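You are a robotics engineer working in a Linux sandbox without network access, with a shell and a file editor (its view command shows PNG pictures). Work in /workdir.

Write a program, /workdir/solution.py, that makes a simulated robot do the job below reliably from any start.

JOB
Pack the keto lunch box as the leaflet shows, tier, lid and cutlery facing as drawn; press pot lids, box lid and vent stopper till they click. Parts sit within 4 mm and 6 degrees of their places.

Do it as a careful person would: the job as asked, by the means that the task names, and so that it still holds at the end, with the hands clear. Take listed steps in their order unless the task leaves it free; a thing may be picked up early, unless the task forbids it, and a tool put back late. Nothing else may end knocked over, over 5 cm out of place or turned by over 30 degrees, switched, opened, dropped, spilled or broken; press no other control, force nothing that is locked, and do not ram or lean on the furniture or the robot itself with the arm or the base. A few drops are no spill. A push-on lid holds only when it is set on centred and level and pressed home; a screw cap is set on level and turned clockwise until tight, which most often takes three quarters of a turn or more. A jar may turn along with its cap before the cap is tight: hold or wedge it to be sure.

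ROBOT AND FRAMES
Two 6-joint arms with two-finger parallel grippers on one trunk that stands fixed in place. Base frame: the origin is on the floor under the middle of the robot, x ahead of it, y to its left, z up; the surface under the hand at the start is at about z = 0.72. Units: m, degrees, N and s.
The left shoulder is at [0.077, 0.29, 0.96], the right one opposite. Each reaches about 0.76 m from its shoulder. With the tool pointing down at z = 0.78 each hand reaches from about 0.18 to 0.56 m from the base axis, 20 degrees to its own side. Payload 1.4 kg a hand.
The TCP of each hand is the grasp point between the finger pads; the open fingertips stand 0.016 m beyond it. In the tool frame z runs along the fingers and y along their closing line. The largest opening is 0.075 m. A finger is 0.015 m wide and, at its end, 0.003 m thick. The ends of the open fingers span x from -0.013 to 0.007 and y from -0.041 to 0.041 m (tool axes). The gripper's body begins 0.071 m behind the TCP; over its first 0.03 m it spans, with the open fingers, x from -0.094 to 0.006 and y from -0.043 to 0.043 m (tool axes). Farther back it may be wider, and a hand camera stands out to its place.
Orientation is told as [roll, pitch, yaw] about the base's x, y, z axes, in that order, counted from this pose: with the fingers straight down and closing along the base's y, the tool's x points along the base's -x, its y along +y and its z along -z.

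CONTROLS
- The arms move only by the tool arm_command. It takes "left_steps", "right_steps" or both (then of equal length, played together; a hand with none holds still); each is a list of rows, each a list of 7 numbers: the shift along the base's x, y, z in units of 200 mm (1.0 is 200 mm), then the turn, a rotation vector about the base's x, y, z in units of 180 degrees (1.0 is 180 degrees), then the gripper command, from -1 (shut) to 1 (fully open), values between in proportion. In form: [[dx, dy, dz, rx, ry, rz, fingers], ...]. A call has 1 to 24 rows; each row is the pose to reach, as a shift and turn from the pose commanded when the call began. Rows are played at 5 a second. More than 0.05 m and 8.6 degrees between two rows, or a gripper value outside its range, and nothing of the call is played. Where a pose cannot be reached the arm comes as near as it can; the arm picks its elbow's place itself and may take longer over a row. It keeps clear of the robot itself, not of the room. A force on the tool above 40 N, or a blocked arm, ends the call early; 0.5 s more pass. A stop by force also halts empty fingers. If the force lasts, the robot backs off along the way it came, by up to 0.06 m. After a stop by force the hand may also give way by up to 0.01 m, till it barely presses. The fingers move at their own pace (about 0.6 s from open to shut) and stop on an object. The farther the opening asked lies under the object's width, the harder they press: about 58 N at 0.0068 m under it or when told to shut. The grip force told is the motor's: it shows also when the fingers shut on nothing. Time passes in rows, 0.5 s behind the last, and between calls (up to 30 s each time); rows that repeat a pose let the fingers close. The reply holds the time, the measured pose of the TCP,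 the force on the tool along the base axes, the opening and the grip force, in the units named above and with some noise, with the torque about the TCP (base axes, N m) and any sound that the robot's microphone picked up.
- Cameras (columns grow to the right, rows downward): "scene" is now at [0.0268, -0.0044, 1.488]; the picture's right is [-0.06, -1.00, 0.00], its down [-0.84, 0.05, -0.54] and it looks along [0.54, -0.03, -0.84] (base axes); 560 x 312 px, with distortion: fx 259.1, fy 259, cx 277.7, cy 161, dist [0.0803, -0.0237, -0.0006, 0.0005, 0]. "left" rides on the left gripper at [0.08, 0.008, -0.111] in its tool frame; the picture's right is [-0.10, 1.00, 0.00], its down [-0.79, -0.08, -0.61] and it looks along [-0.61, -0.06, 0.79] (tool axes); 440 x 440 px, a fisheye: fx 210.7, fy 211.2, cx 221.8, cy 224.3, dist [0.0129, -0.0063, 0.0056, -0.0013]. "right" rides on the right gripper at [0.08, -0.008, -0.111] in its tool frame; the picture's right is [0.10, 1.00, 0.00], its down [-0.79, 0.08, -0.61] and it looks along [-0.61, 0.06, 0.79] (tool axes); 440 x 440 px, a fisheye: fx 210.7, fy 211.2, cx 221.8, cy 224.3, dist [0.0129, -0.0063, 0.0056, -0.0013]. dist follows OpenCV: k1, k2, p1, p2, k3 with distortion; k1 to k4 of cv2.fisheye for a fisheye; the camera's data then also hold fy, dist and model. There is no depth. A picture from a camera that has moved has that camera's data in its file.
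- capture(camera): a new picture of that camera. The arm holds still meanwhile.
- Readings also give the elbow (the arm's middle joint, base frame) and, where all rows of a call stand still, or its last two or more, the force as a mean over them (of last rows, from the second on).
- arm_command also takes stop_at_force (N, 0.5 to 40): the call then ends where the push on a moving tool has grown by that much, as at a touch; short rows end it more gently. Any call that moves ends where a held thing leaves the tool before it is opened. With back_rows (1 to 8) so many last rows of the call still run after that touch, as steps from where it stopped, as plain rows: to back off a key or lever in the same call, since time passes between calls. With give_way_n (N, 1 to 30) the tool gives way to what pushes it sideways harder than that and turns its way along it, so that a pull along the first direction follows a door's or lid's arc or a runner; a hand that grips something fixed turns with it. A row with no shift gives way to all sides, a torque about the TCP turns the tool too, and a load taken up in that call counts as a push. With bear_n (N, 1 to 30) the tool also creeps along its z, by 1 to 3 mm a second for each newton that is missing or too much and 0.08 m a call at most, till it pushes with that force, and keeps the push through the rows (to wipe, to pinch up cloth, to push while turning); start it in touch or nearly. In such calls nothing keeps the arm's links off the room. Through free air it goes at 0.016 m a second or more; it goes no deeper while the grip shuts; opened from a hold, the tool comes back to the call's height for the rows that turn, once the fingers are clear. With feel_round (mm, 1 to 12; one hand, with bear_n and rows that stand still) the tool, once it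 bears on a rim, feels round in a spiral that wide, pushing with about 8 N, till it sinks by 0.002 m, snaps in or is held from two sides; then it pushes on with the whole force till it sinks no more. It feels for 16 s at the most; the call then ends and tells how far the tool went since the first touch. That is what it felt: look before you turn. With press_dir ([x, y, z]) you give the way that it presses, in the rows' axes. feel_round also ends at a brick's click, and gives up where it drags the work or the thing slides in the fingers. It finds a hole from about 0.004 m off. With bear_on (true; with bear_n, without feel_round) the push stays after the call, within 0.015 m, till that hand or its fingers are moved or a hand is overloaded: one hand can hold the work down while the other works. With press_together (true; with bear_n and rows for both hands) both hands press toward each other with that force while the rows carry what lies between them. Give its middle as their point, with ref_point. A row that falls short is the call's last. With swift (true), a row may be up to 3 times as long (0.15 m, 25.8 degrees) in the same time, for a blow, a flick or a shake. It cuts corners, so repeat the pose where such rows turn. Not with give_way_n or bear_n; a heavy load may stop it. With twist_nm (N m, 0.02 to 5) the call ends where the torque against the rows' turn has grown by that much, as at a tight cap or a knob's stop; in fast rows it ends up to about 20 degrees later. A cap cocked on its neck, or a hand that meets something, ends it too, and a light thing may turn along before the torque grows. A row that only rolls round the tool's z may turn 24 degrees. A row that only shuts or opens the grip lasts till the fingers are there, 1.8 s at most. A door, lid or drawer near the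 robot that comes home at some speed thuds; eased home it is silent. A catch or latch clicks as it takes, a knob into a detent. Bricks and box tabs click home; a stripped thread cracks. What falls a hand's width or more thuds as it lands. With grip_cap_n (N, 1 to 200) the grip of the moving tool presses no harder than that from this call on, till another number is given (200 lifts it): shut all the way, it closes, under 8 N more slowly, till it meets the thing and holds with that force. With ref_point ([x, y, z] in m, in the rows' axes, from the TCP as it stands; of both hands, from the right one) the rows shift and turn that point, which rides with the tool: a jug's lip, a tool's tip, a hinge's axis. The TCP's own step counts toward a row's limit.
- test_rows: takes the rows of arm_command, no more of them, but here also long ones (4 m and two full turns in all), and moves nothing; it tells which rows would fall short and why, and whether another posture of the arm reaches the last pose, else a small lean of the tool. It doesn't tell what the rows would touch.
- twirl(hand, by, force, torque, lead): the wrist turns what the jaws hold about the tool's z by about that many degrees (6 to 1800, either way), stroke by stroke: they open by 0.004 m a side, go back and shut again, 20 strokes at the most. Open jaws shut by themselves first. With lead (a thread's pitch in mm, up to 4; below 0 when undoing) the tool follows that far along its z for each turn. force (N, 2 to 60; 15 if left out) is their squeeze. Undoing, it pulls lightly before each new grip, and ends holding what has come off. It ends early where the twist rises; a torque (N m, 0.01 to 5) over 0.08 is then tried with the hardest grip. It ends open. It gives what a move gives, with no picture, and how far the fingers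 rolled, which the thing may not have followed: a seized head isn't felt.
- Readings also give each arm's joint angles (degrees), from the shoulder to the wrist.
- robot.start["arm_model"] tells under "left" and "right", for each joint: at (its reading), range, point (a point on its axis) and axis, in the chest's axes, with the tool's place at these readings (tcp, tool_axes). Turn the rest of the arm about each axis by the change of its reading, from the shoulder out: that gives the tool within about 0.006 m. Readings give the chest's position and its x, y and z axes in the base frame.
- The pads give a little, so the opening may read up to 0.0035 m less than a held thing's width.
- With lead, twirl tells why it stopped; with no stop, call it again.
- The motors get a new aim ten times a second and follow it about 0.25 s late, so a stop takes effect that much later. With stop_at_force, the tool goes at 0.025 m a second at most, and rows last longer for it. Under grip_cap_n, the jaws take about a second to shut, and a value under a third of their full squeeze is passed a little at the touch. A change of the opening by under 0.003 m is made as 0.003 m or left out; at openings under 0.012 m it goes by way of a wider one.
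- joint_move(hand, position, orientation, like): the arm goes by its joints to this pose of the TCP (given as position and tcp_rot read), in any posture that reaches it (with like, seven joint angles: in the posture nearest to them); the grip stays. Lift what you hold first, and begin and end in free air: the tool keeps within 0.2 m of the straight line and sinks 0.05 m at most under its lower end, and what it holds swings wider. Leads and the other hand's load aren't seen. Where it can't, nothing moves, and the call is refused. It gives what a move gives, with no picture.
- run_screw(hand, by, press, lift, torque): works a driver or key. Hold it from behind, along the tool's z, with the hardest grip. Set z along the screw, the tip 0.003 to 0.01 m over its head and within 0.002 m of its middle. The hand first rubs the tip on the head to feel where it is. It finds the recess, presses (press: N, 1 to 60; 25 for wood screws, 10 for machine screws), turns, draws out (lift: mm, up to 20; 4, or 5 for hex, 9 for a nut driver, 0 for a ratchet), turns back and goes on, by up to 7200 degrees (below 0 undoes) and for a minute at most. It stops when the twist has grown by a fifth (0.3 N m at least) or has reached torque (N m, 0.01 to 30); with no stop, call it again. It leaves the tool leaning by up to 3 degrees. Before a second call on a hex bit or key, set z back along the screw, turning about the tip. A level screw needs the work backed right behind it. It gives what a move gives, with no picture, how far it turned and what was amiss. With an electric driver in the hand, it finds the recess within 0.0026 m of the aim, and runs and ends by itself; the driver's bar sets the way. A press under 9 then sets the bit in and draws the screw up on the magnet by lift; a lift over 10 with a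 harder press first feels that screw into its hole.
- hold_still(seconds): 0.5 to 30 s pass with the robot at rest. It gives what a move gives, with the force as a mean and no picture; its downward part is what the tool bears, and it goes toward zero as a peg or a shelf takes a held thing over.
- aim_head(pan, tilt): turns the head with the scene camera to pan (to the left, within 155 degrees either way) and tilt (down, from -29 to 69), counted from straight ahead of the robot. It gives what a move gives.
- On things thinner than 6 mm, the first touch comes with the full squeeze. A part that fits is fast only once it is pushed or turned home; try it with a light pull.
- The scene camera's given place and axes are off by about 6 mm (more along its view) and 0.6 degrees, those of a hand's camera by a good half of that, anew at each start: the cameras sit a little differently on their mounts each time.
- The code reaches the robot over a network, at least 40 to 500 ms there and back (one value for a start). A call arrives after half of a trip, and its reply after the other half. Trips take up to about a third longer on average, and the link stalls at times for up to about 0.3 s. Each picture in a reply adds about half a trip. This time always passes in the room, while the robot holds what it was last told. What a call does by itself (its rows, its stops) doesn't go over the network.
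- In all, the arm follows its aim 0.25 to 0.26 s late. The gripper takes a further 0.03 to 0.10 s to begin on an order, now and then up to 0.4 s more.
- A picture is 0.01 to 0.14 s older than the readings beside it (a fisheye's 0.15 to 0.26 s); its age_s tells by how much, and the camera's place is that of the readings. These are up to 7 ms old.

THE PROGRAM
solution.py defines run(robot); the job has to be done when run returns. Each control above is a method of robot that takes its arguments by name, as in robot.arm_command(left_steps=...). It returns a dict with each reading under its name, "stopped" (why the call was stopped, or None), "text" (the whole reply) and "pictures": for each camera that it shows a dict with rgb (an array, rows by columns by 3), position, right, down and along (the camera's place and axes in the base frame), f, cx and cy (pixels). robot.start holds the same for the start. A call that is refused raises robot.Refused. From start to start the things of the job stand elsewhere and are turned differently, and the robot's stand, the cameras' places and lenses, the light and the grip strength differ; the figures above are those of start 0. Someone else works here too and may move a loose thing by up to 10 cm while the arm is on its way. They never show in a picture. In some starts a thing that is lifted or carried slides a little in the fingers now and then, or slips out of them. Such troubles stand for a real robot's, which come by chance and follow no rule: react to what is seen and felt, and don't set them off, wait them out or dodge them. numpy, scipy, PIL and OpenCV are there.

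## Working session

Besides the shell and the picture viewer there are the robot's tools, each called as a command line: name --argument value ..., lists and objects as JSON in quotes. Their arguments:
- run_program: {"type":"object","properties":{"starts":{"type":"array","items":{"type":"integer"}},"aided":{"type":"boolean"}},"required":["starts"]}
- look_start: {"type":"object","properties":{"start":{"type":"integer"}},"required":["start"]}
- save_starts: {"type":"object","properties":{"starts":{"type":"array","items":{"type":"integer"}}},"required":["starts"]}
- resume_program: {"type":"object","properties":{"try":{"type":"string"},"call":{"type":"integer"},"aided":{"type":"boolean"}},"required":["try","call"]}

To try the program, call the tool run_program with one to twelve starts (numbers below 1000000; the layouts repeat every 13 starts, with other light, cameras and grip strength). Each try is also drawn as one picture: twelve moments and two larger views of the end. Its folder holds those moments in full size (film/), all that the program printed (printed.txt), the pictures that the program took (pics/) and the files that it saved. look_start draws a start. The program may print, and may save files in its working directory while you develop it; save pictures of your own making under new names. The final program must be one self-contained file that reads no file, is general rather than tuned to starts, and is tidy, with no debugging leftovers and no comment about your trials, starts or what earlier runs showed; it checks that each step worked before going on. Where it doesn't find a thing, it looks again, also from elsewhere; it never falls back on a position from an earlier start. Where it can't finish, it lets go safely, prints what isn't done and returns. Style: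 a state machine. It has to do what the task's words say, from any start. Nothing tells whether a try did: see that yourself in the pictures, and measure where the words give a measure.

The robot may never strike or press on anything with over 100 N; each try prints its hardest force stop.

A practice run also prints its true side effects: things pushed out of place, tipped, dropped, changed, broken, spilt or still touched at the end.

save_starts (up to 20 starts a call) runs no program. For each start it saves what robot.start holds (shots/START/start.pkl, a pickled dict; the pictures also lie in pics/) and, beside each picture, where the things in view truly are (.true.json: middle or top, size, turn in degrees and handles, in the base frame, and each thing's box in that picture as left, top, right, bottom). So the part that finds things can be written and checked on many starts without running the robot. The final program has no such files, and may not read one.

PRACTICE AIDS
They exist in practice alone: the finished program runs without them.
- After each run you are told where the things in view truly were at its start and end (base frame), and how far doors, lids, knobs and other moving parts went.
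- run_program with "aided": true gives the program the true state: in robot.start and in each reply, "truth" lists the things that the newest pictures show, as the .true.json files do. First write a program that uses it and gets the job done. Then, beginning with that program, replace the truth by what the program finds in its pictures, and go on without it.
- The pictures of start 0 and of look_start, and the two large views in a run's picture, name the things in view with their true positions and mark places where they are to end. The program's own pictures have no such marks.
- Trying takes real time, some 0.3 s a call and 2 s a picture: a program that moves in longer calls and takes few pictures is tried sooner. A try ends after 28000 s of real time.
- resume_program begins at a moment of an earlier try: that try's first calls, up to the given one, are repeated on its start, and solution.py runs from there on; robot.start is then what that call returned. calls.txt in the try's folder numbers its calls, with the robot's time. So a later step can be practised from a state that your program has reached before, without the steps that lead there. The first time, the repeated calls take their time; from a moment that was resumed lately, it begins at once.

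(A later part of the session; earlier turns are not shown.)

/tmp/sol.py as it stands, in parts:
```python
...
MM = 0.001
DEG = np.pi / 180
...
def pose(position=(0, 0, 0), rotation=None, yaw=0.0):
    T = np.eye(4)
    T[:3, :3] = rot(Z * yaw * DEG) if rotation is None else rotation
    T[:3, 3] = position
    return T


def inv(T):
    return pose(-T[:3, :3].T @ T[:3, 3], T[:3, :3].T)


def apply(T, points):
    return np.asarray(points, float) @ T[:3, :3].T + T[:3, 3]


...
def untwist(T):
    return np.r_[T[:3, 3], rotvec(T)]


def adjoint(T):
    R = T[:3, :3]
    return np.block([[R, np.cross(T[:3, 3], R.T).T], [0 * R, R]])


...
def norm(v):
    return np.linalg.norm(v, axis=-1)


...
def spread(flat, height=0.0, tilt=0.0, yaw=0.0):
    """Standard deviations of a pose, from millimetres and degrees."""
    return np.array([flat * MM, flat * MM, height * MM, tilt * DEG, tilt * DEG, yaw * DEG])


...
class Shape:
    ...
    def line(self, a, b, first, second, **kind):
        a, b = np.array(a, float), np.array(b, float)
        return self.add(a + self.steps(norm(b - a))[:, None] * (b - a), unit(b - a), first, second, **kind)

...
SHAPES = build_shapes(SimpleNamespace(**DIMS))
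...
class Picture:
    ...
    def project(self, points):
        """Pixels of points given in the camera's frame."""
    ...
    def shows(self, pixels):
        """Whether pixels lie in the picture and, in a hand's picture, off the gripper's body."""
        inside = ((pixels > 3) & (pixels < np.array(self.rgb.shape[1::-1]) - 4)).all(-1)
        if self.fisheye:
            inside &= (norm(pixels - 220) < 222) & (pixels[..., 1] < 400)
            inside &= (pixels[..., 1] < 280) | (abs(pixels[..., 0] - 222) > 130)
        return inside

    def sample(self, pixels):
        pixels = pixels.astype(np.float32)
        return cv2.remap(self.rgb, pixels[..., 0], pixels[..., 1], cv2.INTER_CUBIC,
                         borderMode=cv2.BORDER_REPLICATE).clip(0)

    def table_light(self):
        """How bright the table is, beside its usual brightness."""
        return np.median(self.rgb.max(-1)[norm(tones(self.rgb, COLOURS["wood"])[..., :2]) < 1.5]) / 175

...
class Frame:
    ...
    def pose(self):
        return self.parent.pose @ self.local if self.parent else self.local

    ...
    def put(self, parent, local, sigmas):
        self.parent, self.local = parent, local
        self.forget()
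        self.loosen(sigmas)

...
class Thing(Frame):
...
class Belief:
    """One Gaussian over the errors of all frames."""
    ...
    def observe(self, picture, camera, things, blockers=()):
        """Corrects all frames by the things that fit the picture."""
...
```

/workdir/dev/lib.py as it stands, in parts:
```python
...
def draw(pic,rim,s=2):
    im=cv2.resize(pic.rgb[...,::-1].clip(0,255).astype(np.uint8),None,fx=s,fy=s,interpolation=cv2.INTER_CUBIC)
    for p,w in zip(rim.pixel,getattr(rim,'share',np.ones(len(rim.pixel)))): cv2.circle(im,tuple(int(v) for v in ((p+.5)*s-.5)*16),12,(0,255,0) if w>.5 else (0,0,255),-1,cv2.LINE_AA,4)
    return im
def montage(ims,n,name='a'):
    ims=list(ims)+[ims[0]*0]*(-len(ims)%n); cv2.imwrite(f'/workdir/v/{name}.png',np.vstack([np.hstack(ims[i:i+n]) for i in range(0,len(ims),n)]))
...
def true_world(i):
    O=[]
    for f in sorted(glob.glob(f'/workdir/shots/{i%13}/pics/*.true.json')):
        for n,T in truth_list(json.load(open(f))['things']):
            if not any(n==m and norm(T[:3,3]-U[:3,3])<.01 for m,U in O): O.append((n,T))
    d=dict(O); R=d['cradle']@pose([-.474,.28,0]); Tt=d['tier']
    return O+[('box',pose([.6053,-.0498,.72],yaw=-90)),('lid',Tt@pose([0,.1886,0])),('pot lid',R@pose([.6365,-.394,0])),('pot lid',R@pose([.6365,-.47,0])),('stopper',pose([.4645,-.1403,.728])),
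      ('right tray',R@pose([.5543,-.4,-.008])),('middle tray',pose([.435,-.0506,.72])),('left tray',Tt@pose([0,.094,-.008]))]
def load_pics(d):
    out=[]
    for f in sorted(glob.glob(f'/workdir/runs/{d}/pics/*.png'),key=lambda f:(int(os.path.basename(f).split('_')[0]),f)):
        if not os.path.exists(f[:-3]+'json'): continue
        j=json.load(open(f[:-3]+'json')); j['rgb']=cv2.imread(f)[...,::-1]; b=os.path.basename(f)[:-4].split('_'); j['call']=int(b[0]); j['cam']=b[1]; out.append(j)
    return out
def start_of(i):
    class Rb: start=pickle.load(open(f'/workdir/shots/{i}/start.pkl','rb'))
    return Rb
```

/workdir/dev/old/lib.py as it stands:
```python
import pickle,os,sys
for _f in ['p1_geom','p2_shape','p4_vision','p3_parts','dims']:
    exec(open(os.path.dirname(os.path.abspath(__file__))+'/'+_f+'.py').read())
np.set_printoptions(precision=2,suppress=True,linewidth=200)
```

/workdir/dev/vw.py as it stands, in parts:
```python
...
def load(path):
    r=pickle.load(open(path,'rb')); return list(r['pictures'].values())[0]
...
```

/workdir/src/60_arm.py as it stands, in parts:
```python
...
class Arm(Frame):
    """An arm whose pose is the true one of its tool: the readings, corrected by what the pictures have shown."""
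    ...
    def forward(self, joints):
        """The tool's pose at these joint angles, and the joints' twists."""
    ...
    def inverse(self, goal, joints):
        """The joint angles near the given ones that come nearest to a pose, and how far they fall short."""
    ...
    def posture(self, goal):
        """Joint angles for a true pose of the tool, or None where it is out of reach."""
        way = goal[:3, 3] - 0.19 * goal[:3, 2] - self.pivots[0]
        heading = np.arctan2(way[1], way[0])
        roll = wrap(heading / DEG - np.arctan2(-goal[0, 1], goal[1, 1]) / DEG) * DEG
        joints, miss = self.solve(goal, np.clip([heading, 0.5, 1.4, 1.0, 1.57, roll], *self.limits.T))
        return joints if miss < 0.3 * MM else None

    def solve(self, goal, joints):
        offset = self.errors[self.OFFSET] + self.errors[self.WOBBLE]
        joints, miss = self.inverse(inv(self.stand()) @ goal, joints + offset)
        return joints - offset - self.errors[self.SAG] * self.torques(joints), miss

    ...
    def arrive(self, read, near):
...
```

```bash
cd /workdir && python3 -c "
import cv2
im=cv2.imread('runs/009_start2/pics/003_scene.png'); cv2.imwrite('v/a.png',cv2.resize(im,None,fx=3,fy=3,interpolation=cv2.INTER_CUBIC))
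"; cat runs/010_start2/pics/030_left.json; ls runs/010_start2 runs/010_start2/film; cat dev/ba.py
```

```text
{"position": [0.4531, 0.4687, 0.8286], "right": [0.6549, 0.7513, 0.0805], "down": [0.0602, -0.1581, 0.9856], "along": [0.7532, -0.6407, -0.1488], "f": 210.7, "cx": 221.8, "cy": 224.3, "fy": 211.2, "dist": [0.0129, -0.0063, 0.0056, -0.0013], "model": "fisheye", "age_s": 0.24}runs/010_start2:
calls.txt
film
film.png
pics
printed.txt
solution.py

runs/010_start2/film:
00_0s.png
01_5s.png
02_12s.png
03_12s.png
04_17s.png
05_25s.png
06_31s.png
07_42s.png
08_47s.png
09_47s.png
10_58s.png
11_58s.png
from fit0 import *
import time
def lens(pic,k):
    d=pic.data; pic.focal=np.array([d['f'],d['fy']])*(1+k[0]); pic.centre=np.array([d['cx'],d['cy']])+k[1:3]; pic.dist=np.array(d['dist'],float); pic.dist[0]+=k[3]
def ba(views,worlds,D,build,fixed,sched,objsig,LENS=None,dsig=0.003):
    """views: dict(pic,C,run,cam,fingers); worlds: run->list (name,T)"""
    keys=[k for k in D if k not in fixed]; ix={}; n=0
    def alloc(k,m):
        nonlocal n; ix[k]=np.arange(n,n+m); n+=m
    alloc('D',len(keys))
    for r,O in worlds.items():
        for i in range(len(O)): alloc((r,i),6)
    LENS={} if LENS is None else LENS
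    for v in views:
        if (v['run'],v['cam']) not in ix: alloc((v['run'],v['cam']),5); LENS.setdefault((v['run'],v['cam']),np.zeros(5))
    for i in range(len(views)): alloc(i,6)
    O0={r:[T.copy() for _,T in O] for r,O in worlds.items()}
    for reach,sigs in sched:
        S=build(D); dS={}
        for j,k in enumerate(keys):
            S2=build(dict(D,**{k:D[k]+1e-6}))
            for nm in S:
                a,b=S[nm],S2[nm]
                if a.edges.shape==b.edges.shape and a.rounds.shape==b.rounds.shape and not(np.array_equal(a.edges,b.edges) and np.array_equal(a.rounds,b.rounds)): dS.setdefault(nm,[]).append((j,b))
        data=[]
        for vi,v in enumerate(views):
            pic,C,O=v['pic'],v['C'],worlds[v['run']]; k=LENS[v['run'],v['cam']]; lens(pic,k)
            c=contours(pic,C,O,S,v['fingers']); N=len(c['who'])
            place,score=pic.edge_scores(c['uv'],c['n'],c['col'],c['inner'],reach)
            br=pic.sample(np.stack([c['uv']-2*c['n'],c['uv']+2*c['n']],1)).clip(1).sum(-1); con=(br[:,0]-br[:,1])/br.sum(1)
            place=place-(k[4]*con)[:,None]
            AD=np.zeros((N,len(keys))); AO=np.zeros((N,6*len(O)))
            for i,(nm,T) in enumerate(O):
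                m=c['who']==i
                if not m.any(): continue
                M=inv(C)@T; g=c['g'][m]@M[:3,:3]; AO[m,6*i:6*i+6]=np.c_[g,np.cross(c['P'][m],g)]
                eye=apply(inv(T),C[:3,3])
                for j,b in dS.get(nm,[]): AD[m,j]+=np.clip(dot(b.contour(eye)[0][c['idx'][m]]-c['P'][m],g)*1e6,-5e3,5e3)
            AL=[]
            for j in range(4):
                lens(pic,k+np.eye(5)[j]*1e-4); AL.append(dot(pic.project(c['Pc'])-c['uv'],c['n'])*1e4)
            lens(pic,k)
            A=np.c_[AD,AO,np.array(AL).T,con,-c['g'],-np.cross(c['Pc'],c['g'])]
            cols=np.r_[ix['D'],np.concatenate([ix[v['run'],i] for i in range(len(O))]),ix[v['run'],v['cam']],ix[vi]]
            near=np.clip(0.25/np.linalg.norm(c['Pc'],axis=1),0,1)**2
            data.append((A.astype(np.float32),cols,place,score,near)); v['c']=c
        P=np.zeros(n); x0=np.zeros(n); P[ix['D']]=1/dsig**2
        for r,O in worlds.items():
            for i,(nm,T) in enumerate(O): P[ix[r,i]]=1/np.array(objsig(nm))**2; x0[ix[r,i]]=untwist(inv(T)@O0[r][i])
        for k in LENS:
            if k in ix: P[ix[k]]=1/np.array([.01,2,2,.01,1])**2; x0[ix[k]]=-LENS[k]
        for i in range(len(views)): P[ix[i]]=[1/.005**2]*3+[1/.03**2]*3
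        x=np.zeros(n)
        for sig in sigs:
            H=np.diag(P); b=P*x0; tot=[0,0,0]
            for v,(A,cols,place,score,near) in zip(views,data):
                pr=A@x[cols]; m,w=soft(place,score,pr,sig); v['c']['w']=w; v['c']['res']=m-pr
                tot=np.add(tot,[w.sum(),(w*(m-pr)**2).sum(),len(w)])
                Aw=A*(0.3*w*near/sig**2)[:,None]; H[np.ix_(cols,cols)]+=A.T@Aw; b[cols]+=Aw.T@m
            x=np.linalg.solve(H,b)
        print('reach',reach,'inl %.2f rms %.2f'%(tot[0]/tot[2],(tot[1]/tot[0])**.5),flush=True)
        for j,k in enumerate(keys): D[k]+=x[j]
        for r,O in worlds.items():
            for i,(nm,T) in enumerate(O): O[i]=(nm,T@twist(x[ix[r,i]]))
        for k in LENS:
            if k in ix: LENS[k]=LENS[k]+x[ix[k]]
        for i,v in enumerate(views): v['C']=v['C']@twist(x[ix[i]])
    sd=np.sqrt(np.diag(np.linalg.inv(H)))
    print(' '.join(f'{k}={D[k]*1e3:.1f}({sd[j]*1e3:.1f})' for j,k in enumerate(keys) if sd[j]<0.8*dsig))
    return LENS
def objsig(nm):
    if nm in('box','lid','cap','stopper','rtray','mtray','ltray'): return [.02,.02,1e-5,1e-4,1e-4,.03]
    if nm=='divider': return [.002,.002,2e-4,.1,1e-3,.01]
    if nm=='tier': return [3e-4,3e-4,1e-5,1e-4,1e-4,.005]
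    return [3e-4,3e-4,1e-5 if nm!='egg' else 3e-4,1e-4,1e-4,.002]
if __name__=='__main__':
    D.update(mx=.15,rx=.225,qx=.26,qy=.36)
    S=build(D); views=[]; worlds={}
    for run in [0,1,5]:
        st,sh=pickle.load(open(f'../runs/008_start{run}/shots.pkl','rb')); worlds[run]=world(run)
        worlds[run][2]=('lid',worlds[run][2][1]@pose([0,.004,0]))
        for s in sh:
            if s['tag']!='tour': continue
            pic=Picture(s['pic']); f=fingers_of(s); C,c=fitcam(pic,pic.camera,worlds[run],S,f)
            views.append(dict(pic=pic,C=C,run=run,cam=s['cam'],fingers=f,read=s['read'],qc=s['qc']))
    L=ba(views,worlds,D,build,['tx','ty','trz'],[(12,(6,5,4,3,3)),(8,(4,3,2.5,2,2)),(6,(2.5,2,1.5,1.5)),(4,(1.5,1,1,.8)),(3,(1,.8,.7,.7))],objsig)
    for k,v in L.items(): print(k,v*[100,1,1,100,1])
    for r,O in worlds.items(): print(r,'; '.join(f'{n} {T[0,3]*1e3:.1f} {T[1,3]*1e3:.1f} {T[2,3]*1e3:.1f} y{yaw_of(T):.1f} t{tilt_of(T):.1f}' for n,T in O))
    print('lid in tier',[untwist(inv(O[1][1])@O[2][1])*1e3 for O in worlds.values()],[untwist(inv(O[1][1])@O[-1][1])*1e3 for O in worlds.values()])
    for v in views: v['pic']=v['pic'].data
    pickle.dump((views,worlds,D,L),open('ba1.pkl','wb'))
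```

View /workdir/v/a.png

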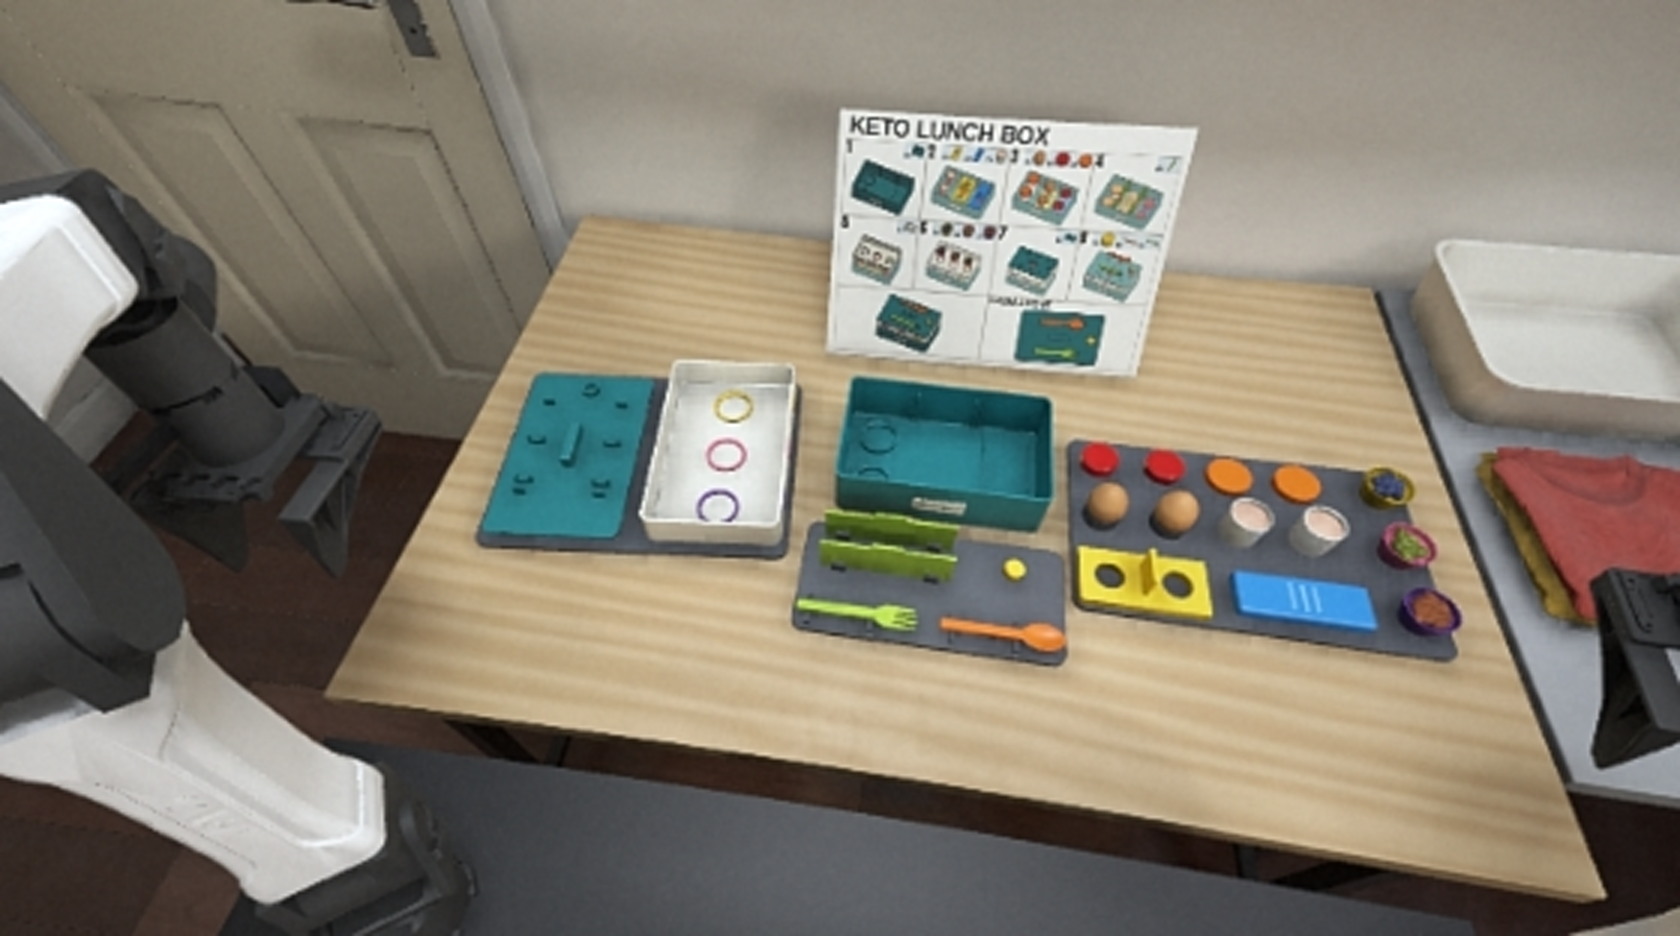

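```bash
cd /workdir/dev && cat > t3.py <<'E'
from lib import *
B=Belief(); L=Arm(B,start_of(2),'left')
print(np.degrees(L.limits).T, L.pivots, L.axes)
def amp(q):
    T,tw=L.forward(q); J=adjoint(pose(-T[:3,3]))@tw; M=np.linalg.inv(J.T)[:3]
    return np.sqrt(((M*[1,1,1,.3,.3,.3])**2).sum()), norm(M.T)
for p in load_pics('010_start2'):
    if p['cam']!='left': continue
    T=Picture(p).camera@inv(L.mount); q=L.posture(T)
    if q is None: q,m=L.solve(T,L.rest)
    print(p['call'],T[:3,3],np.degrees(q),*amp(q))
E
python3 t3.py
```

```text
[[-145.  -85.   22.  -85.    5. -115.]
 [ 170.  115.  172.   85.  175.  115.]] [[0.06 0.3  0.92]
 [0.08 0.29 0.96]
 [0.16 0.23 1.21]
 [0.36 0.09 1.19]
 [0.4  0.07 1.12]
 [0.37 0.09 1.08]] [[ 0.    0.   -1.  ]
 [ 0.56  0.83  0.  ]
 [ 0.56  0.83  0.  ]
 [ 0.56  0.83  0.  ]
 [ 0.83 -0.56  0.01]
 [-0.01  0.    1.  ]]
0 [0.32 0.09 0.95] [34.25 21.53 85.07 72.71 90.23 34.22] 8.354873926892829 [2.7  4.   6.65 4.19 0.03 2.7 ]
5 [0.56 0.42 0.96] [-13.03  53.01  31.92  73.52  89.71  -0.63] 27.767331150226298 [ 2.01 12.16 24.58 12.73  0.74  1.87]
8 [0.56 0.19 0.95] [12.57 54.62 32.17 74.15 89.77  0.39] 27.404470322955238 [ 2.   12.   24.26 12.57  0.65  1.89]
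12 [0.45 0.38 0.8 ] [-26.77  32.14 115.91  15.24  39.65 -69.52] 7.314317874799882 [2.76 3.9  5.12 5.63 0.79 4.14]
16 [0.52 0.42 0.8 ] [ -9.28  33.82 115.65 -13.36 111.93  21.77] 6.971220861518595 [2.54 3.87 5.   4.16 1.76 1.97]
19 [0.64 0.45 0.8 ] [-14.77  60.26  59.32  23.87  90.51   0.39] 11.621396500566444 [ 1.87  5.31 10.02  5.56  1.11  1.5 ]
21 [0.64 0.4  0.82] [ -1.8   62.63  53.89  34.39 129.37  49.96] 13.089380041169903 [ 1.86  5.9  11.35  6.45  0.91  2.11]
25 [0.56 0.43 0.81] [-22.11  40.06 102.02  -3.79  59.38 -30.46] 7.271619118832056 [2.29 3.79 5.58 4.18 1.52 1.98]
28 [0.6  0.47 0.81] [-19.44  51.59  76.08  14.19  81.11 -11.55] 8.97847273737451 [1.99 4.28 7.5  4.49 1.23 1.58]
30 [0.56 0.38 0.8 ] [-16.88  42.48  94.02  13.53  56.3  -44.93] 7.654507281618218 [2.23 3.85 6.04 4.35 1.12 2.33]
```

View /workdir/runs/010_start2/film/11_58s.png

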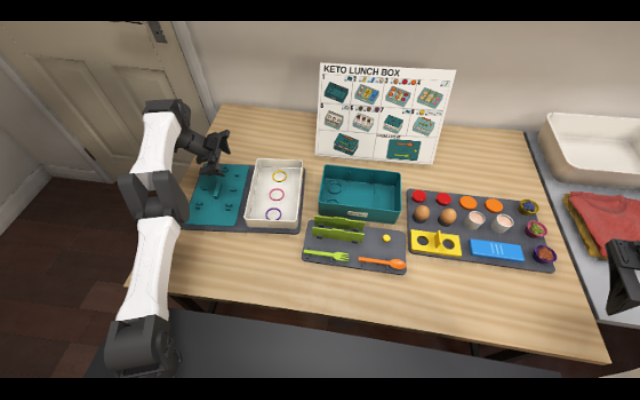

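View /workdir/start0/pics/000_scene.png

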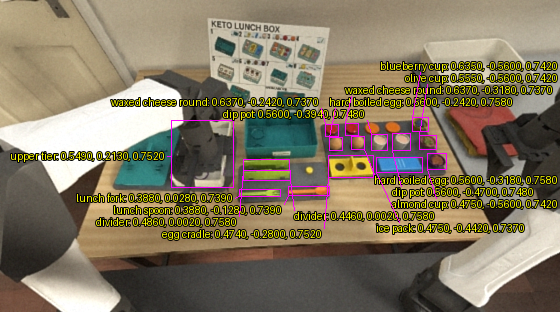

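```bash
cd /workdir && ls runs/003_start0 runs/003_start0/pics v; cat shots/0/pics/*scene.true.json | head -c 2500; python3 -c "
import pickle
d=pickle.load(open('runs/003_start0/l0.pkl','rb')); print(type(d), d.keys() if hasattr(d,'keys') else len(d))"
```

```text
runs/003_start0:
calls.txt
film
film.png
l0.pkl
l1.pkl
l10.pkl
l11.pkl
l12.pkl
l13.pkl
l14.pkl
l15.pkl
l16.pkl
l2.pkl
l3.pkl
l4.pkl
l5.pkl
l6.pkl
l7.pkl
l8.pkl
l9.pkl
pics
printed.txt
r0.pkl
r1.pkl
r2.pkl
r3.pkl
r4.pkl
r5.pkl
r6.pkl
r7.pkl
scene0.pkl
solution.py

runs/003_start0/pics:
000_left.json
000_left.png
000_right.json
000_right.png
000_scene.json
000_scene.png
002_scene.json
002_scene.png
006_left.json
006_left.png
008_left.json
008_left.png
010_left.json
010_left.png
012_left.json
012_left.png
015_left.json
015_left.png
017_left.json
017_left.png
019_left.json
019_left.png
021_left.json
021_left.png
024_left.json
024_left.png
026_left.json
026_left.png
028_left.json
028_left.png
031_left.json
031_left.png
033_left.json
033_left.png
035_left.json
035_left.png
038_left.json
038_left.png
040_left.json
040_left.png
042_left.json
042_left.png
046_right.json
046_right.png
048_right.json
048_right.png
051_right.json
051_right.png
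053_right.json
053_right.png
055_right.json
055_right.png
058_right.json
058_right.png
060_right.json
060_right.png
062_right.json
062_right.png

v:
a.png
b.png
g0.png
g1.png
{"time_s": 0.0, "things": [{"name": "upper tier", "centre": [0.549, 0.213, 0.752], "size": [0.246, 0.156, 0.048], "yaw": -5.0, "tilt": 0, "foot_top_z": [0.728, 0.776], "box": [171, 120, 233, 187]}, {"name": "dip pot", "centre": [0.56, -0.394, 0.748], "size": [0.044, 0.044, 0.04], "yaw": -90.0, "tilt": 0, "foot_top_z": [0.728, 0.768], "box": [371, 134, 387, 150]}, {"name": "hard boiled egg", "centre": [0.56, -0.242, 0.758], "size": [0.043, 0.043, 0.056], "yaw": -90.0, "tilt": 0, "foot_top_z": [0.73, 0.786], "box": [329, 137, 342, 150]}, {"name": "hard boiled egg", "centre": [0.56, -0.318, 0.758], "size": [0.043, 0.043, 0.056], "yaw": -90.0, "tilt": 0, "foot_top_z": [0.73, 0.786], "box": [351, 136, 364, 149]}, {"name": "dip pot", "centre": [0.56, -0.47, 0.748], "size": [0.044, 0.044, 0.04], "yaw": -90.0, "tilt": 0, "foot_top_z": [0.728, 0.768], "box": [392, 133, 410, 150]}, {"name": "waxed cheese round", "centre": [0.637, -0.242, 0.737], "size": [0.044, 0.044, 0.019], "yaw": -90.0, "tilt": 0, "foot_top_z": [0.728, 0.747], "box": [325, 124, 338, 136]}, {"name": "waxed cheese round", "centre": [0.637, -0.318, 0.737], "size": [0.044, 0.044, 0.019], "yaw": -90.0, "tilt": 0, "foot_top_z": [0.728, 0.747], "box": [345, 123, 358, 135]}, {"name": "almond cup", "centre": [0.475, -0.56, 0.742], "size": [0.052, 0.052, 0.028], "yaw": -90.0, "tilt": 0, "foot_top_z": [0.728, 0.756], "box": [427, 153, 446, 169]}, {"name": "lunch fork", "centre": [0.388, 0.028, 0.739], "size": [0.13, 0.024, 0.008], "yaw": -90.0, "tilt": 0, "foot_top_z": [0.735, 0.743], "box": [239, 189, 280, 196]}, {"name": "lunch spoon", "centre": [0.388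, -0.128, 0.739], "size": [0.13, 0.029, 0.008], "yaw": -90.0, "tilt": 0, "foot_top_z": [0.735, 0.743], "box": [288, 186, 329, 195]}, {"name": "divider", "centre": [0.446, 0.002, 0.758], "size": [0.148, 0.003, 0.06], "yaw": -90.0, "tilt": 3, "foot_top_z": [0.728, 0.788], "box": [243, 170, 290, 180]}, {"name": "divider", "centre": [0.486, 0.002, 0.758], "size": [0.148, 0.003, 0.06], "yaw": -90.0, "tilt": 3, "foot_top_z": [0.728, 0.788], "box": [243, 159, 289, 170]}, {"name": "ice pack", "centre": [0.475, -0.442, 0.737], "size": [0.05, 0.135, 0.018], "yaw": 0.0, "tilt": 0, "foot_top_z": [0.728, 0.746], "box": [376, 157, 422, 172]}, {"name": "egg cradle", "centre": [0.474, -0.28, 0.752], "size": [0.066, 0.136, 0.048], "yaw": 0.0, "tilt": 0, "foot_top_z": [0.728, 0.776], "box": [328, 155, 373, 177]}, {"name": "olive cup", "centre": [0.555, -0.56, 0.742], "size": <class 'dict'> dict_keys(['stopped', 'text', 'taken', 'truth', 'pictures'])
```

```bash
cd /workdir/dev && cat >> lib.py <<'E'
def replay(run,i,extra=None):
    """EKF over a recorded tour; gives views with per-picture refitted poses of the things in the camera's frame"""
    B=Belief(); arms={h:Arm(B,start_of(i),h) for h in('left','right')}; things=[]
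    for a in arms.values(): a.limits[2,0]=0.05
    for n,T in true_world(i):
        if 'tray' in n: continue
        t=Thing(B,n,SHAPES[n]); s=spread(3,.3,.1,1) if n in('box','lid','pot lid','stopper') else spread(.4,.3,.1,.3)
        if n=='divider': s=np.array([.001,.002,.0003,.06,.002,.01])
        t.put(None,T,s); things.append(t)
    views=[]; pics=load_pics(run); light={}
    for p in pics:
        if p['cam']=='scene': continue
        light.setdefault(p['cam'],Picture(p).table_light())
    for p in pics:
        if p['cam']=='scene': continue
        a=arms[p['cam']]; pic=Picture(p,light[p['cam']]); T=pic.camera@inv(a.mount)
        e=a.errors.copy(); a.errors=e*0; q=a.posture(T); a.errors=e
        if q is None: q=a.inverse(T,a.joints)[0]
        a.wanted=q; a.arrive(T,q)
        before=a.camera.pose
        B.observe(pic,a.camera,things+a.fingers)
        views.append(dict(p=p,pic=pic,cam=p['cam'],call=p['call'],C=a.camera.pose,tool=a.pose,rim=B.rim,jump=untwist(inv(before)@a.camera.pose),
                          seen={k:(t.shown,round(t.match,2)) for k,t in enumerate(things) if t.shown>=10},rel=[inv(a.camera.pose)@t.pose for t in things]))
    return B,arms,things,views
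def ortho(v,k,area,z,s=6,axes=(0,1,2)):
    T=v['rel'][k]; x=np.arange(area[0],area[1],1/s); y=np.arange(area[3],area[2],-1/s)
    P=np.zeros((len(y),len(x),3)); P[...,axes[0]]=x; P[...,axes[1]]=y[:,None]; P[...,axes[2]]=z
    Q=apply(T,P*MM); px=v['pic'].project(Q); im=v['pic'].sample(px); ok=v['pic'].shows(px)&(Q[...,2]>0)
    return im*ok[...,None]
def grid(im,area,s=6,step=10,gain=1.0):
    im=np.ascontiguousarray((im*gain)[...,::-1].clip(0,255).astype(np.uint8)); o=im.copy()
    for x in range(int(np.ceil(area[0]/step))*step,int(area[1])+1,step):
        u=int((x-area[0])*s); cv2.line(o,(u,0),(u,im.shape[0]),(255,255,255),1); cv2.putText(im,str(x),(u+2,10),0,.35,(0,255,255))
    for y in range(int(np.ceil(area[2]/step))*step,int(area[3])+1,step):
        u=int((area[3]-y)*s); cv2.line(o,(0,u),(im.shape[1],u),(255,255,255),1); cv2.putText(im,str(y),(2,u-2),0,.35,(0,255,255))
    return cv2.addWeighted(im,.85,o,.15,0)
E
cat > t3.py <<'E'
from lib import *
out={}
for run,i in('009_start2',2),('009_start3',3),('010_start2',2):
    t=time.time(); B,arms,things,views=replay(run,i); print(run,time.time()-t)
    for v in views: print(v['call'],v['cam'],v['jump'][:3]*1e3,v['jump'][3:]/DEG,' '.join(f"{things[k].name[:4]}:{m:.1f}" for k,(n,m) in v['seen'].items()))
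    if run=='009_start2': montage([draw(v['pic'],v['rim'],1) for v in views[2:][::2]][:16],4)
E
python3 t3.py
```

```text
009_start2 5.537912845611572
0 left [ 6.24 11.63  3.72] [4.31 3.16 0.01] tier:0.9 pot:0.8 egg:0.9 egg:0.9 pot:0.8 chee:0.9 chee:0.9 almo:0.7 fork:0.8 spoo:0.9 divi:0.9 divi:0.7 ice :0.8 crad:0.8 oliv:0.7 blue:0.8 box:0.8 lid:0.9 pot :0.9 pot :0.9 stop:0.9
0 right [-0.3 -6.3 -4.7] [-1.74 -2.94  1.22] tier:0.9 pot:0.9 pot:0.9 chee:0.3 almo:0.7 fork:0.9 spoo:0.9 divi:0.9 divi:0.7 ice :0.9 crad:0.8 oliv:0.9 blue:0.8 box:0.9 lid:0.9 pot :0.9 pot :0.9 stop:0.9
5 right [ 3.06 13.96 -4.87] [-2.09 -0.43  0.19] pot:0.9 egg:0.9 egg:0.9 pot:0.9 chee:0.9 chee:0.9 almo:0.8 ice :0.9 crad:0.9 oliv:0.9 blue:0.9 box:0.8 pot :0.9 pot :0.9
8 right [-0.02 -0.01 -0.06] [-0. -0. -0.] tier:0.4 pot:0.2 egg:0.2 egg:0.1 pot:0.2 chee:0.0 chee:0.0 almo:0.4 spoo:0.1 divi:0.0 divi:0.0 ice :0.2 crad:0.2 oliv:0.1 blue:0.1 box:0.2 pot :0.1 pot :0.0 stop:0.0
10 right [  5.03 -11.79   0.72] [1.71 0.86 0.39] tier:0.9 egg:0.2 egg:0.2 chee:0.2 chee:0.2 fork:0.9 spoo:0.7 divi:0.9 divi:0.9 crad:0.2 box:0.4 lid:0.9 pot :0.2 stop:0.2
13 right [ 4.44 -3.07 -3.  ] [ 0.7   0.86 -0.1 ] egg:0.1 chee:0.1 box:0.6
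15 right [ 0.02  0.12 -0.08] [ 0.03 -0.01 -0.  ] chee:0.0 chee:0.1 box:0.1 pot :0.0
19 right [-1.3  -1.72 -0.71] [ 0.1  -0.17 -0.42] tier:0.3 chee:0.1 fork:0.4 divi:0.3 divi:0.2 box:0.3 stop:0.4
23 right [-0. -0.  0.] [-0. -0. -0.] tier:0.0 chee:0.0 chee:0.1 box:0.1
25 right [ 0.03  0.01 -0.02] [-0.01 -0.   -0.  ] tier:0.2 divi:0.3 box:0.2 lid:0.1
28 right [-0.01  0.    0.01] [0. 0. 0.] tier:0.0 chee:0.0 box:0.1
30 right [ 0.03  0.02 -0.04] [-0.   -0.01 -0.  ] tier:0.1 box:0.1
33 right [ 0.01 -0.01 -0.01] [-0.01 -0.01 -0.  ] tier:0.3 chee:0.0 box:0.1
37 right [-1.64 -5.24 -5.81] [ 0.48 -0.38 -1.01] pot:0.7 egg:0.8 egg:0.5 pot:0.9 chee:0.8 almo:0.6 spoo:0.7 ice :0.9 crad:0.8 oliv:0.7 blue:0.7 box:0.7 pot :0.7 stop:0.8
40 right [ 0.53  0.44 -4.13] [ 0.12 -0.03 -0.38] pot:0.6 egg:0.7 egg:0.4 pot:0.6 chee:0.8 chee:0.8 almo:0.7 spoo:0.5 divi:0.6 divi:0.8 ice :0.9 crad:0.8 oliv:0.7 blue:0.6 box:0.8 stop:0.8
44 right [1.21 0.43 0.88] [-0.11 -0.04  0.03] tier:0.8 egg:0.8 egg:0.8 chee:0.8 fork:0.8 spoo:0.7 divi:0.7 divi:0.7 crad:0.9 box:0.7 lid:0.8 stop:0.9
48 right [ 0.26 -0.16 -2.17] [-0.    0.36 -0.08] pot:0.8 egg:0.7 egg:0.7 pot:0.7 chee:0.8 almo:0.7 spoo:0.7 divi:0.7 divi:0.8 ice :0.9 crad:0.8 oliv:0.7 blue:0.6 box:0.8 pot :0.8 pot :0.7 stop:0.9
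51 right [ 1.07 -0.05 -1.27] [-0.06  0.09  0.14] pot:0.5 egg:0.6 egg:0.7 pot:0.8 chee:0.8 almo:0.6 fork:0.5 spoo:0.6 divi:0.6 divi:0.9 ice :0.9 crad:0.8 oliv:0.8 box:0.8 stop:0.8
55 right [ 0.88 -1.1  -1.55] [ 0.49 -0.07  0.24] tier:0.9 fork:0.8 spoo:0.8 divi:0.7 divi:0.7 box:0.8 stop:0.9
58 right [ 3.09 -2.33  0.49] [0.65 0.1  0.83] tier:0.8 fork:0.8 spoo:0.5 divi:0.7 divi:0.8 crad:0.9 box:0.6 lid:0.7 stop:0.8
60 right [ 1.13 -2.55 -1.72] [ 0.49 -0.1   0.5 ] tier:0.8 fork:0.8 spoo:0.8 divi:0.8 divi:0.6 crad:0.9 box:0.7 stop:0.9
64 right [-1.43 -2.57 -1.64] [ 0.12  0.07 -0.4 ] pot:0.8 egg:0.6 egg:0.7 pot:0.8 chee:0.7 almo:0.6 spoo:0.6 divi:0.9 divi:0.8 ice :0.9 crad:0.8 oliv:0.7 blue:0.9 box:0.8 stop:0.8
68 right [ 1.14 -3.99 -1.15] [ 0.82 -0.03 -0.07] tier:0.5 pot:0.5 egg:0.6 egg:0.7 pot:0.6 chee:0.8 chee:0.8 almo:0.4 spoo:0.8 divi:0.6 ice :0.8 crad:0.9 oliv:0.7 blue:0.7 box:0.7 pot :0.8 stop:0.9
70 right [ 1.48 -2.43 -1.  ] [ 0.59 -0.15  0.3 ] pot:0.6 egg:0.7 egg:0.7 pot:0.9 ice :0.7 crad:0.9 oliv:0.7 blue:0.8 box:0.7 pot :0.8 pot :0.8 stop:0.9
73 right [-1.27 -4.26 -0.5 ] [ 1.   -0.25 -0.11] pot:0.8 egg:0.8 egg:0.8 pot:0.7 chee:0.8 chee:0.8 almo:0.4 ice :0.8 crad:0.8 oliv:0.7 blue:0.6 box:0.8 pot :0.8 pot :0.7 stop:0.9
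77 left [ 9.1   1.16 -7.42] [-0.17 -0.92 -1.27] tier:0.6 box:0.5 lid:0.2
79 left [-7.3  -5.73  0.66] [ 0.1  -0.76 -0.41] tier:0.9 pot:0.8 egg:0.7 egg:0.9 pot:0.8 chee:0.3 chee:0.8 divi:0.8 divi:0.9 crad:0.8 blue:0.7 box:0.7 lid:0.9 pot :0.9 pot :0.8 stop:0.9
81 left [-0.1  -0.11 -0.09] [-0.02  0.01 -0.  ] tier:0.3 divi:0.0 box:0.0 lid:0.2
84 left [6.21 6.36 6.91] [-0.15  0.02  0.18] tier:0.7 fork:0.8 spoo:0.6 divi:0.7 divi:0.8 crad:0.8 box:0.9 lid:0.9 stop:0.8
86 left [0.52 2.21 1.86] [ 0.04 -0.    0.1 ] tier:0.7 fork:0.8 spoo:0.5 divi:0.8 divi:0.6 crad:0.5 box:0.9 lid:0.9 stop:0.0
88 left [0.01 0.37 2.92] [-0.05 -0.12 -0.23] tier:0.6 almo:0.5 fork:0.6 divi:0.9 divi:0.3 crad:0.6 box:0.8 lid:0.8
91 left [-2.95  0.98  0.05] [-0.22 -0.61 -0.1 ] tier:0.7 lid:0.9
93 left [-1.33  1.06  1.67] [-0.32 -0.18  0.01] tier:0.7 box:0.6 lid:0.9
97 left [-0.1  -0.04 -0.13] [-0.02  0.01  0.  ] lid:0.3
009_start3 6.16533088684082
0 left [ 2.36 -0.74  4.41] [ 1.79 -0.09  2.51] tier:0.9 pot:0.7 egg:0.9 egg:0.7 pot:0.8 chee:0.9 almo:0.5 fork:0.8 spoo:0.8 divi:0.9 divi:0.8 ice :0.9 crad:0.8 oliv:0.7 blue:0.8 box:0.8 lid:0.9 pot :0.9 pot :0.9 stop:0.9
0 right [-0.47 -1.42 -0.65] [-0.68 -0.1   0.86] tier:0.9 pot:0.8 pot:0.9 almo:0.8 fork:0.8 spoo:0.7 divi:0.8 divi:0.9 ice :0.9 crad:0.6 oliv:0.9 blue:0.9 box:0.9 lid:0.8 pot :0.8 pot :0.8 stop:0.8
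5 right [ 0.88  2.03 -3.49] [ 0.49 -0.67  0.02] pot:0.9 egg:0.9 egg:0.9 pot:0.9 chee:0.9 chee:0.9 almo:0.7 ice :0.9 crad:0.8 oliv:0.9 blue:0.9 box:0.8 pot :0.9 pot :0.9
8 right [ 1.12 -2.21 -0.02] [-0.13 -0.35 -0.13] tier:0.9 pot:0.9 egg:0.9 egg:0.9 pot:0.9 chee:0.9 chee:0.9 almo:0.8 fork:0.8 spoo:0.8 divi:0.9 divi:0.9 ice :0.8 crad:0.8 oliv:0.9 blue:0.9 box:0.8 pot :0.9 pot :0.9 stop:0.9
10 right [-1.29  0.32 -1.78] [0.04 0.08 0.09] tier:0.9 egg:0.9 egg:0.9 chee:0.9 chee:0.9 fork:0.8 spoo:0.7 divi:0.8 divi:0.9 crad:0.8 box:0.8 lid:0.8 pot :0.9 stop:0.9
13 right [ 1.84 -0.7  -0.15] [-0.05 -0.06  0.01] egg:0.8 chee:0.8 box:0.8 pot :0.9
15 right [ 1.18 -0.27 -0.94] [ 0.14  0.19 -0.03] egg:0.9 chee:0.8 chee:0.8 box:0.9 pot :0.9 pot :0.8
19 right [-1.98 -1.54 -2.31] [ 0.2  -0.32 -0.31] tier:0.2 chee:0.9 fork:0.8 spoo:0.8 divi:0.8 divi:0.8 box:0.8 stop:0.9
22 right [-0.81 -0.1   0.07] [-0.01 -0.08  0.  ] tier:0.8 chee:0.7 chee:0.8 box:0.8
24 right [ 1.51 -0.05  0.64] [ 0.04  0.16 -0.01] tier:0.3 divi:0.7 box:0.8
27 right [-1.31 -0.21 -0.55] [-0.1  -0.23 -0.04] tier:0.5 divi:0.8 box:0.8 lid:0.2
29 right [-1.29 -0.21 -0.18] [ 0.11 -0.03 -0.08] tier:0.4 chee:0.8 box:0.9
32 right [-0.04  0.01  0.25] [-0.08  0.11 -0.04] tier:0.4 chee:0.7 box:0.7
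35 right [-0.22  0.16 -0.84] [ 0.03 -0.14  0.09] egg:0.9 chee:0.9 fork:0.8 spoo:0.8 divi:0.8 divi:0.5 crad:0.9 box:0.7 stop:0.9
38 right [0.52 0.36 0.58] [ 0.11  0.23 -0.05] tier:0.5 fork:0.8 spoo:0.7 divi:0.8 divi:0.8 crad:0.9 box:0.8 lid:0.6 stop:0.9
40 right [-0.42  0.04 -1.03] [ 0.15 -0.12 -0.01] tier:0.5 fork:0.8 spoo:0.7 divi:0.8 divi:0.8 box:0.8 lid:0.4 stop:0.9
44 right [ 0.29 -0.68 -2.19] [ 0.22  0.35 -0.15] pot:0.8 egg:0.9 egg:0.8 pot:0.8 chee:0.9 spoo:0.7 divi:0.8 divi:0.9 crad:0.9 box:0.9 stop:0.9
47 right [-0.21  0.26  0.59] [-0.01 -0.15 -0.04] egg:0.8 egg:0.8 pot:0.8 chee:0.9 chee:0.8 almo:0.8 fork:0.7 spoo:0.7 divi:0.7 divi:0.9 ice :0.9 crad:0.8 oliv:0.8 box:0.9 pot :0.8 stop:0.9
49 right [-0.31 -0.93 -2.23] [-0.04  0.37 -0.11] pot:0.7 egg:0.7 egg:0.7 pot:0.9 chee:0.9 almo:0.7 spoo:0.8 divi:0.7 divi:0.9 ice :0.9 crad:0.8 oliv:0.8 blue:0.4 box:0.9 stop:0.9
53 right [ 0.18 -0.17  0.28] [ 0.03  0.13 -0.05] tier:0.2 fork:0.8 spoo:0.7 divi:0.8 divi:0.8 crad:0.9 box:0.7 stop:0.9
57 right [-0.33 -0.4  -0.46] [ 0.03  0.09 -0.1 ] pot:0.7 egg:0.8 egg:0.7 pot:0.9 chee:0.8 almo:0.7 spoo:0.7 divi:0.9 divi:0.9 ice :0.8 crad:0.9 oliv:0.5 blue:0.1 box:0.9 stop:0.9
60 right [ 0.4   0.06 -0.83] [-0.06  0.18  0.02] pot:0.6 egg:0.7 egg:0.7 pot:0.9 chee:0.7 chee:0.8 spoo:0.4 divi:0.7 divi:0.8 crad:0.9 blue:0.8 box:0.8 stop:0.9
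62 right [ 0.99 -0.12 -0.31] [0.06 0.1  0.01] pot:0.7 egg:0.9 egg:0.9 pot:0.9 chee:0.8 chee:0.9 almo:0.4 ice :0.9 crad:0.8 oliv:0.9 blue:0.9 box:0.8 pot :0.8 pot :0.9 stop:0.9
65 right [-0.51  0.06 -0.1 ] [ 0.06 -0.07  0.1 ] pot:0.6 egg:0.8 egg:0.9 pot:0.8 chee:0.7 chee:0.9 almo:0.6 ice :0.9 crad:0.9 oliv:0.8 box:0.6 pot :0.9 stop:0.9
67 right [ 0.48 -0.54 -1.34] [ 0.05  0.24 -0.13] pot:0.7 egg:0.9 egg:0.8 pot:0.9 chee:0.8 chee:0.9 almo:0.7 ice :0.8 crad:0.8 blue:0.8 box:0.3 pot :0.9 pot :0.9
71 left [ 0.26 -5.16  1.87] [ 1.72 -1.26 -0.92] tier:0.9 divi:0.8 box:0.7 lid:0.9
73 left [1.94 2.49 0.84] [-1.33  0.17 -0.03] tier:0.9 pot:0.8 egg:0.8 egg:0.9 pot:0.8 chee:0.4 chee:0.8 fork:0.8 spoo:0.9 divi:0.8 divi:0.8 ice :0.9 crad:0.8 oliv:0.7 blue:0.8 box:0.6 lid:0.9 pot :0.9 pot :0.8 stop:0.9
76 left [ 9.43  8.   -1.33] [ 0.   -0.38  0.67] tier:0.7 almo:0.2 divi:0.8 divi:0.8 crad:0.8 oliv:0.1 box:0.7 lid:0.8
010_start2 2.731475830078125
0 left [ 6.24 11.63  3.72] [4.31 3.16 0.01] tier:0.9 pot:0.8 egg:0.9 egg:0.9 pot:0.8 chee:0.9 chee:0.9 almo:0.7 fork:0.8 spoo:0.9 divi:0.9 divi:0.7 ice :0.8 crad:0.8 oliv:0.7 blue:0.8 box:0.8 lid:0.9 pot :0.9 pot :0.9 stop:0.9
0 right [-0.3 -6.3 -4.7] [-1.74 -2.94  1.22] tier:0.9 pot:0.9 pot:0.9 chee:0.3 almo:0.7 fork:0.9 spoo:0.9 divi:0.9 divi:0.7 ice :0.9 crad:0.8 oliv:0.9 blue:0.8 box:0.9 lid:0.9 pot :0.9 pot :0.9 stop:0.9
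5 left [ 5.47  0.86 -4.13] [ 0.39 -1.05 -1.49] tier:0.6 box:0.5 lid:0.4
8 left [-4.41 -3.81  1.91] [-0.11 -0.62 -0.06] tier:0.9 pot:0.8 egg:0.7 egg:0.9 pot:0.9 chee:0.2 chee:0.8 fork:0.9 divi:0.8 divi:0.8 crad:0.8 blue:0.8 box:0.7 lid:0.9 pot :0.9 pot :0.8 stop:0.9
12 left [7.88 1.   7.51] [-0.16 -0.16  0.11] tier:0.8 pot:0.7 egg:0.6 pot:0.7 almo:0.4 fork:0.9 spoo:0.8 divi:0.8 divi:0.8 ice :0.8 crad:0.8 box:0.8 lid:0.9
16 left [-3.64  1.15  0.56] [-0.45 -0.42 -0.07] tier:0.8 lid:0.9
19 left [-3.93  5.28 -0.39] [-0.49 -0.43  0.11] tier:0.7 lid:0.9
21 left [-1.47  1.67 -1.43] [-0.26 -0.16 -0.01] tier:0.9 lid:0.9
25 left [-1.21  0.73  1.41] [-0.   -0.3  -0.08] tier:0.7 box:0.8 lid:0.9
28 left [0.09 0.8  0.14] [-0.14  0.03 -0.02] tier:0.7 lid:0.9
30 left [0.81 0.11 0.1 ] [-0.05  0.14  0.02] tier:0.8 pot:0.9 egg:0.1 pot:0.9 almo:0.0 fork:0.8 spoo:0.8 divi:0.7 divi:0.8 ice :0.3 crad:0.8 oliv:0.5 box:0.8 lid:0.9 stop:0.9
```

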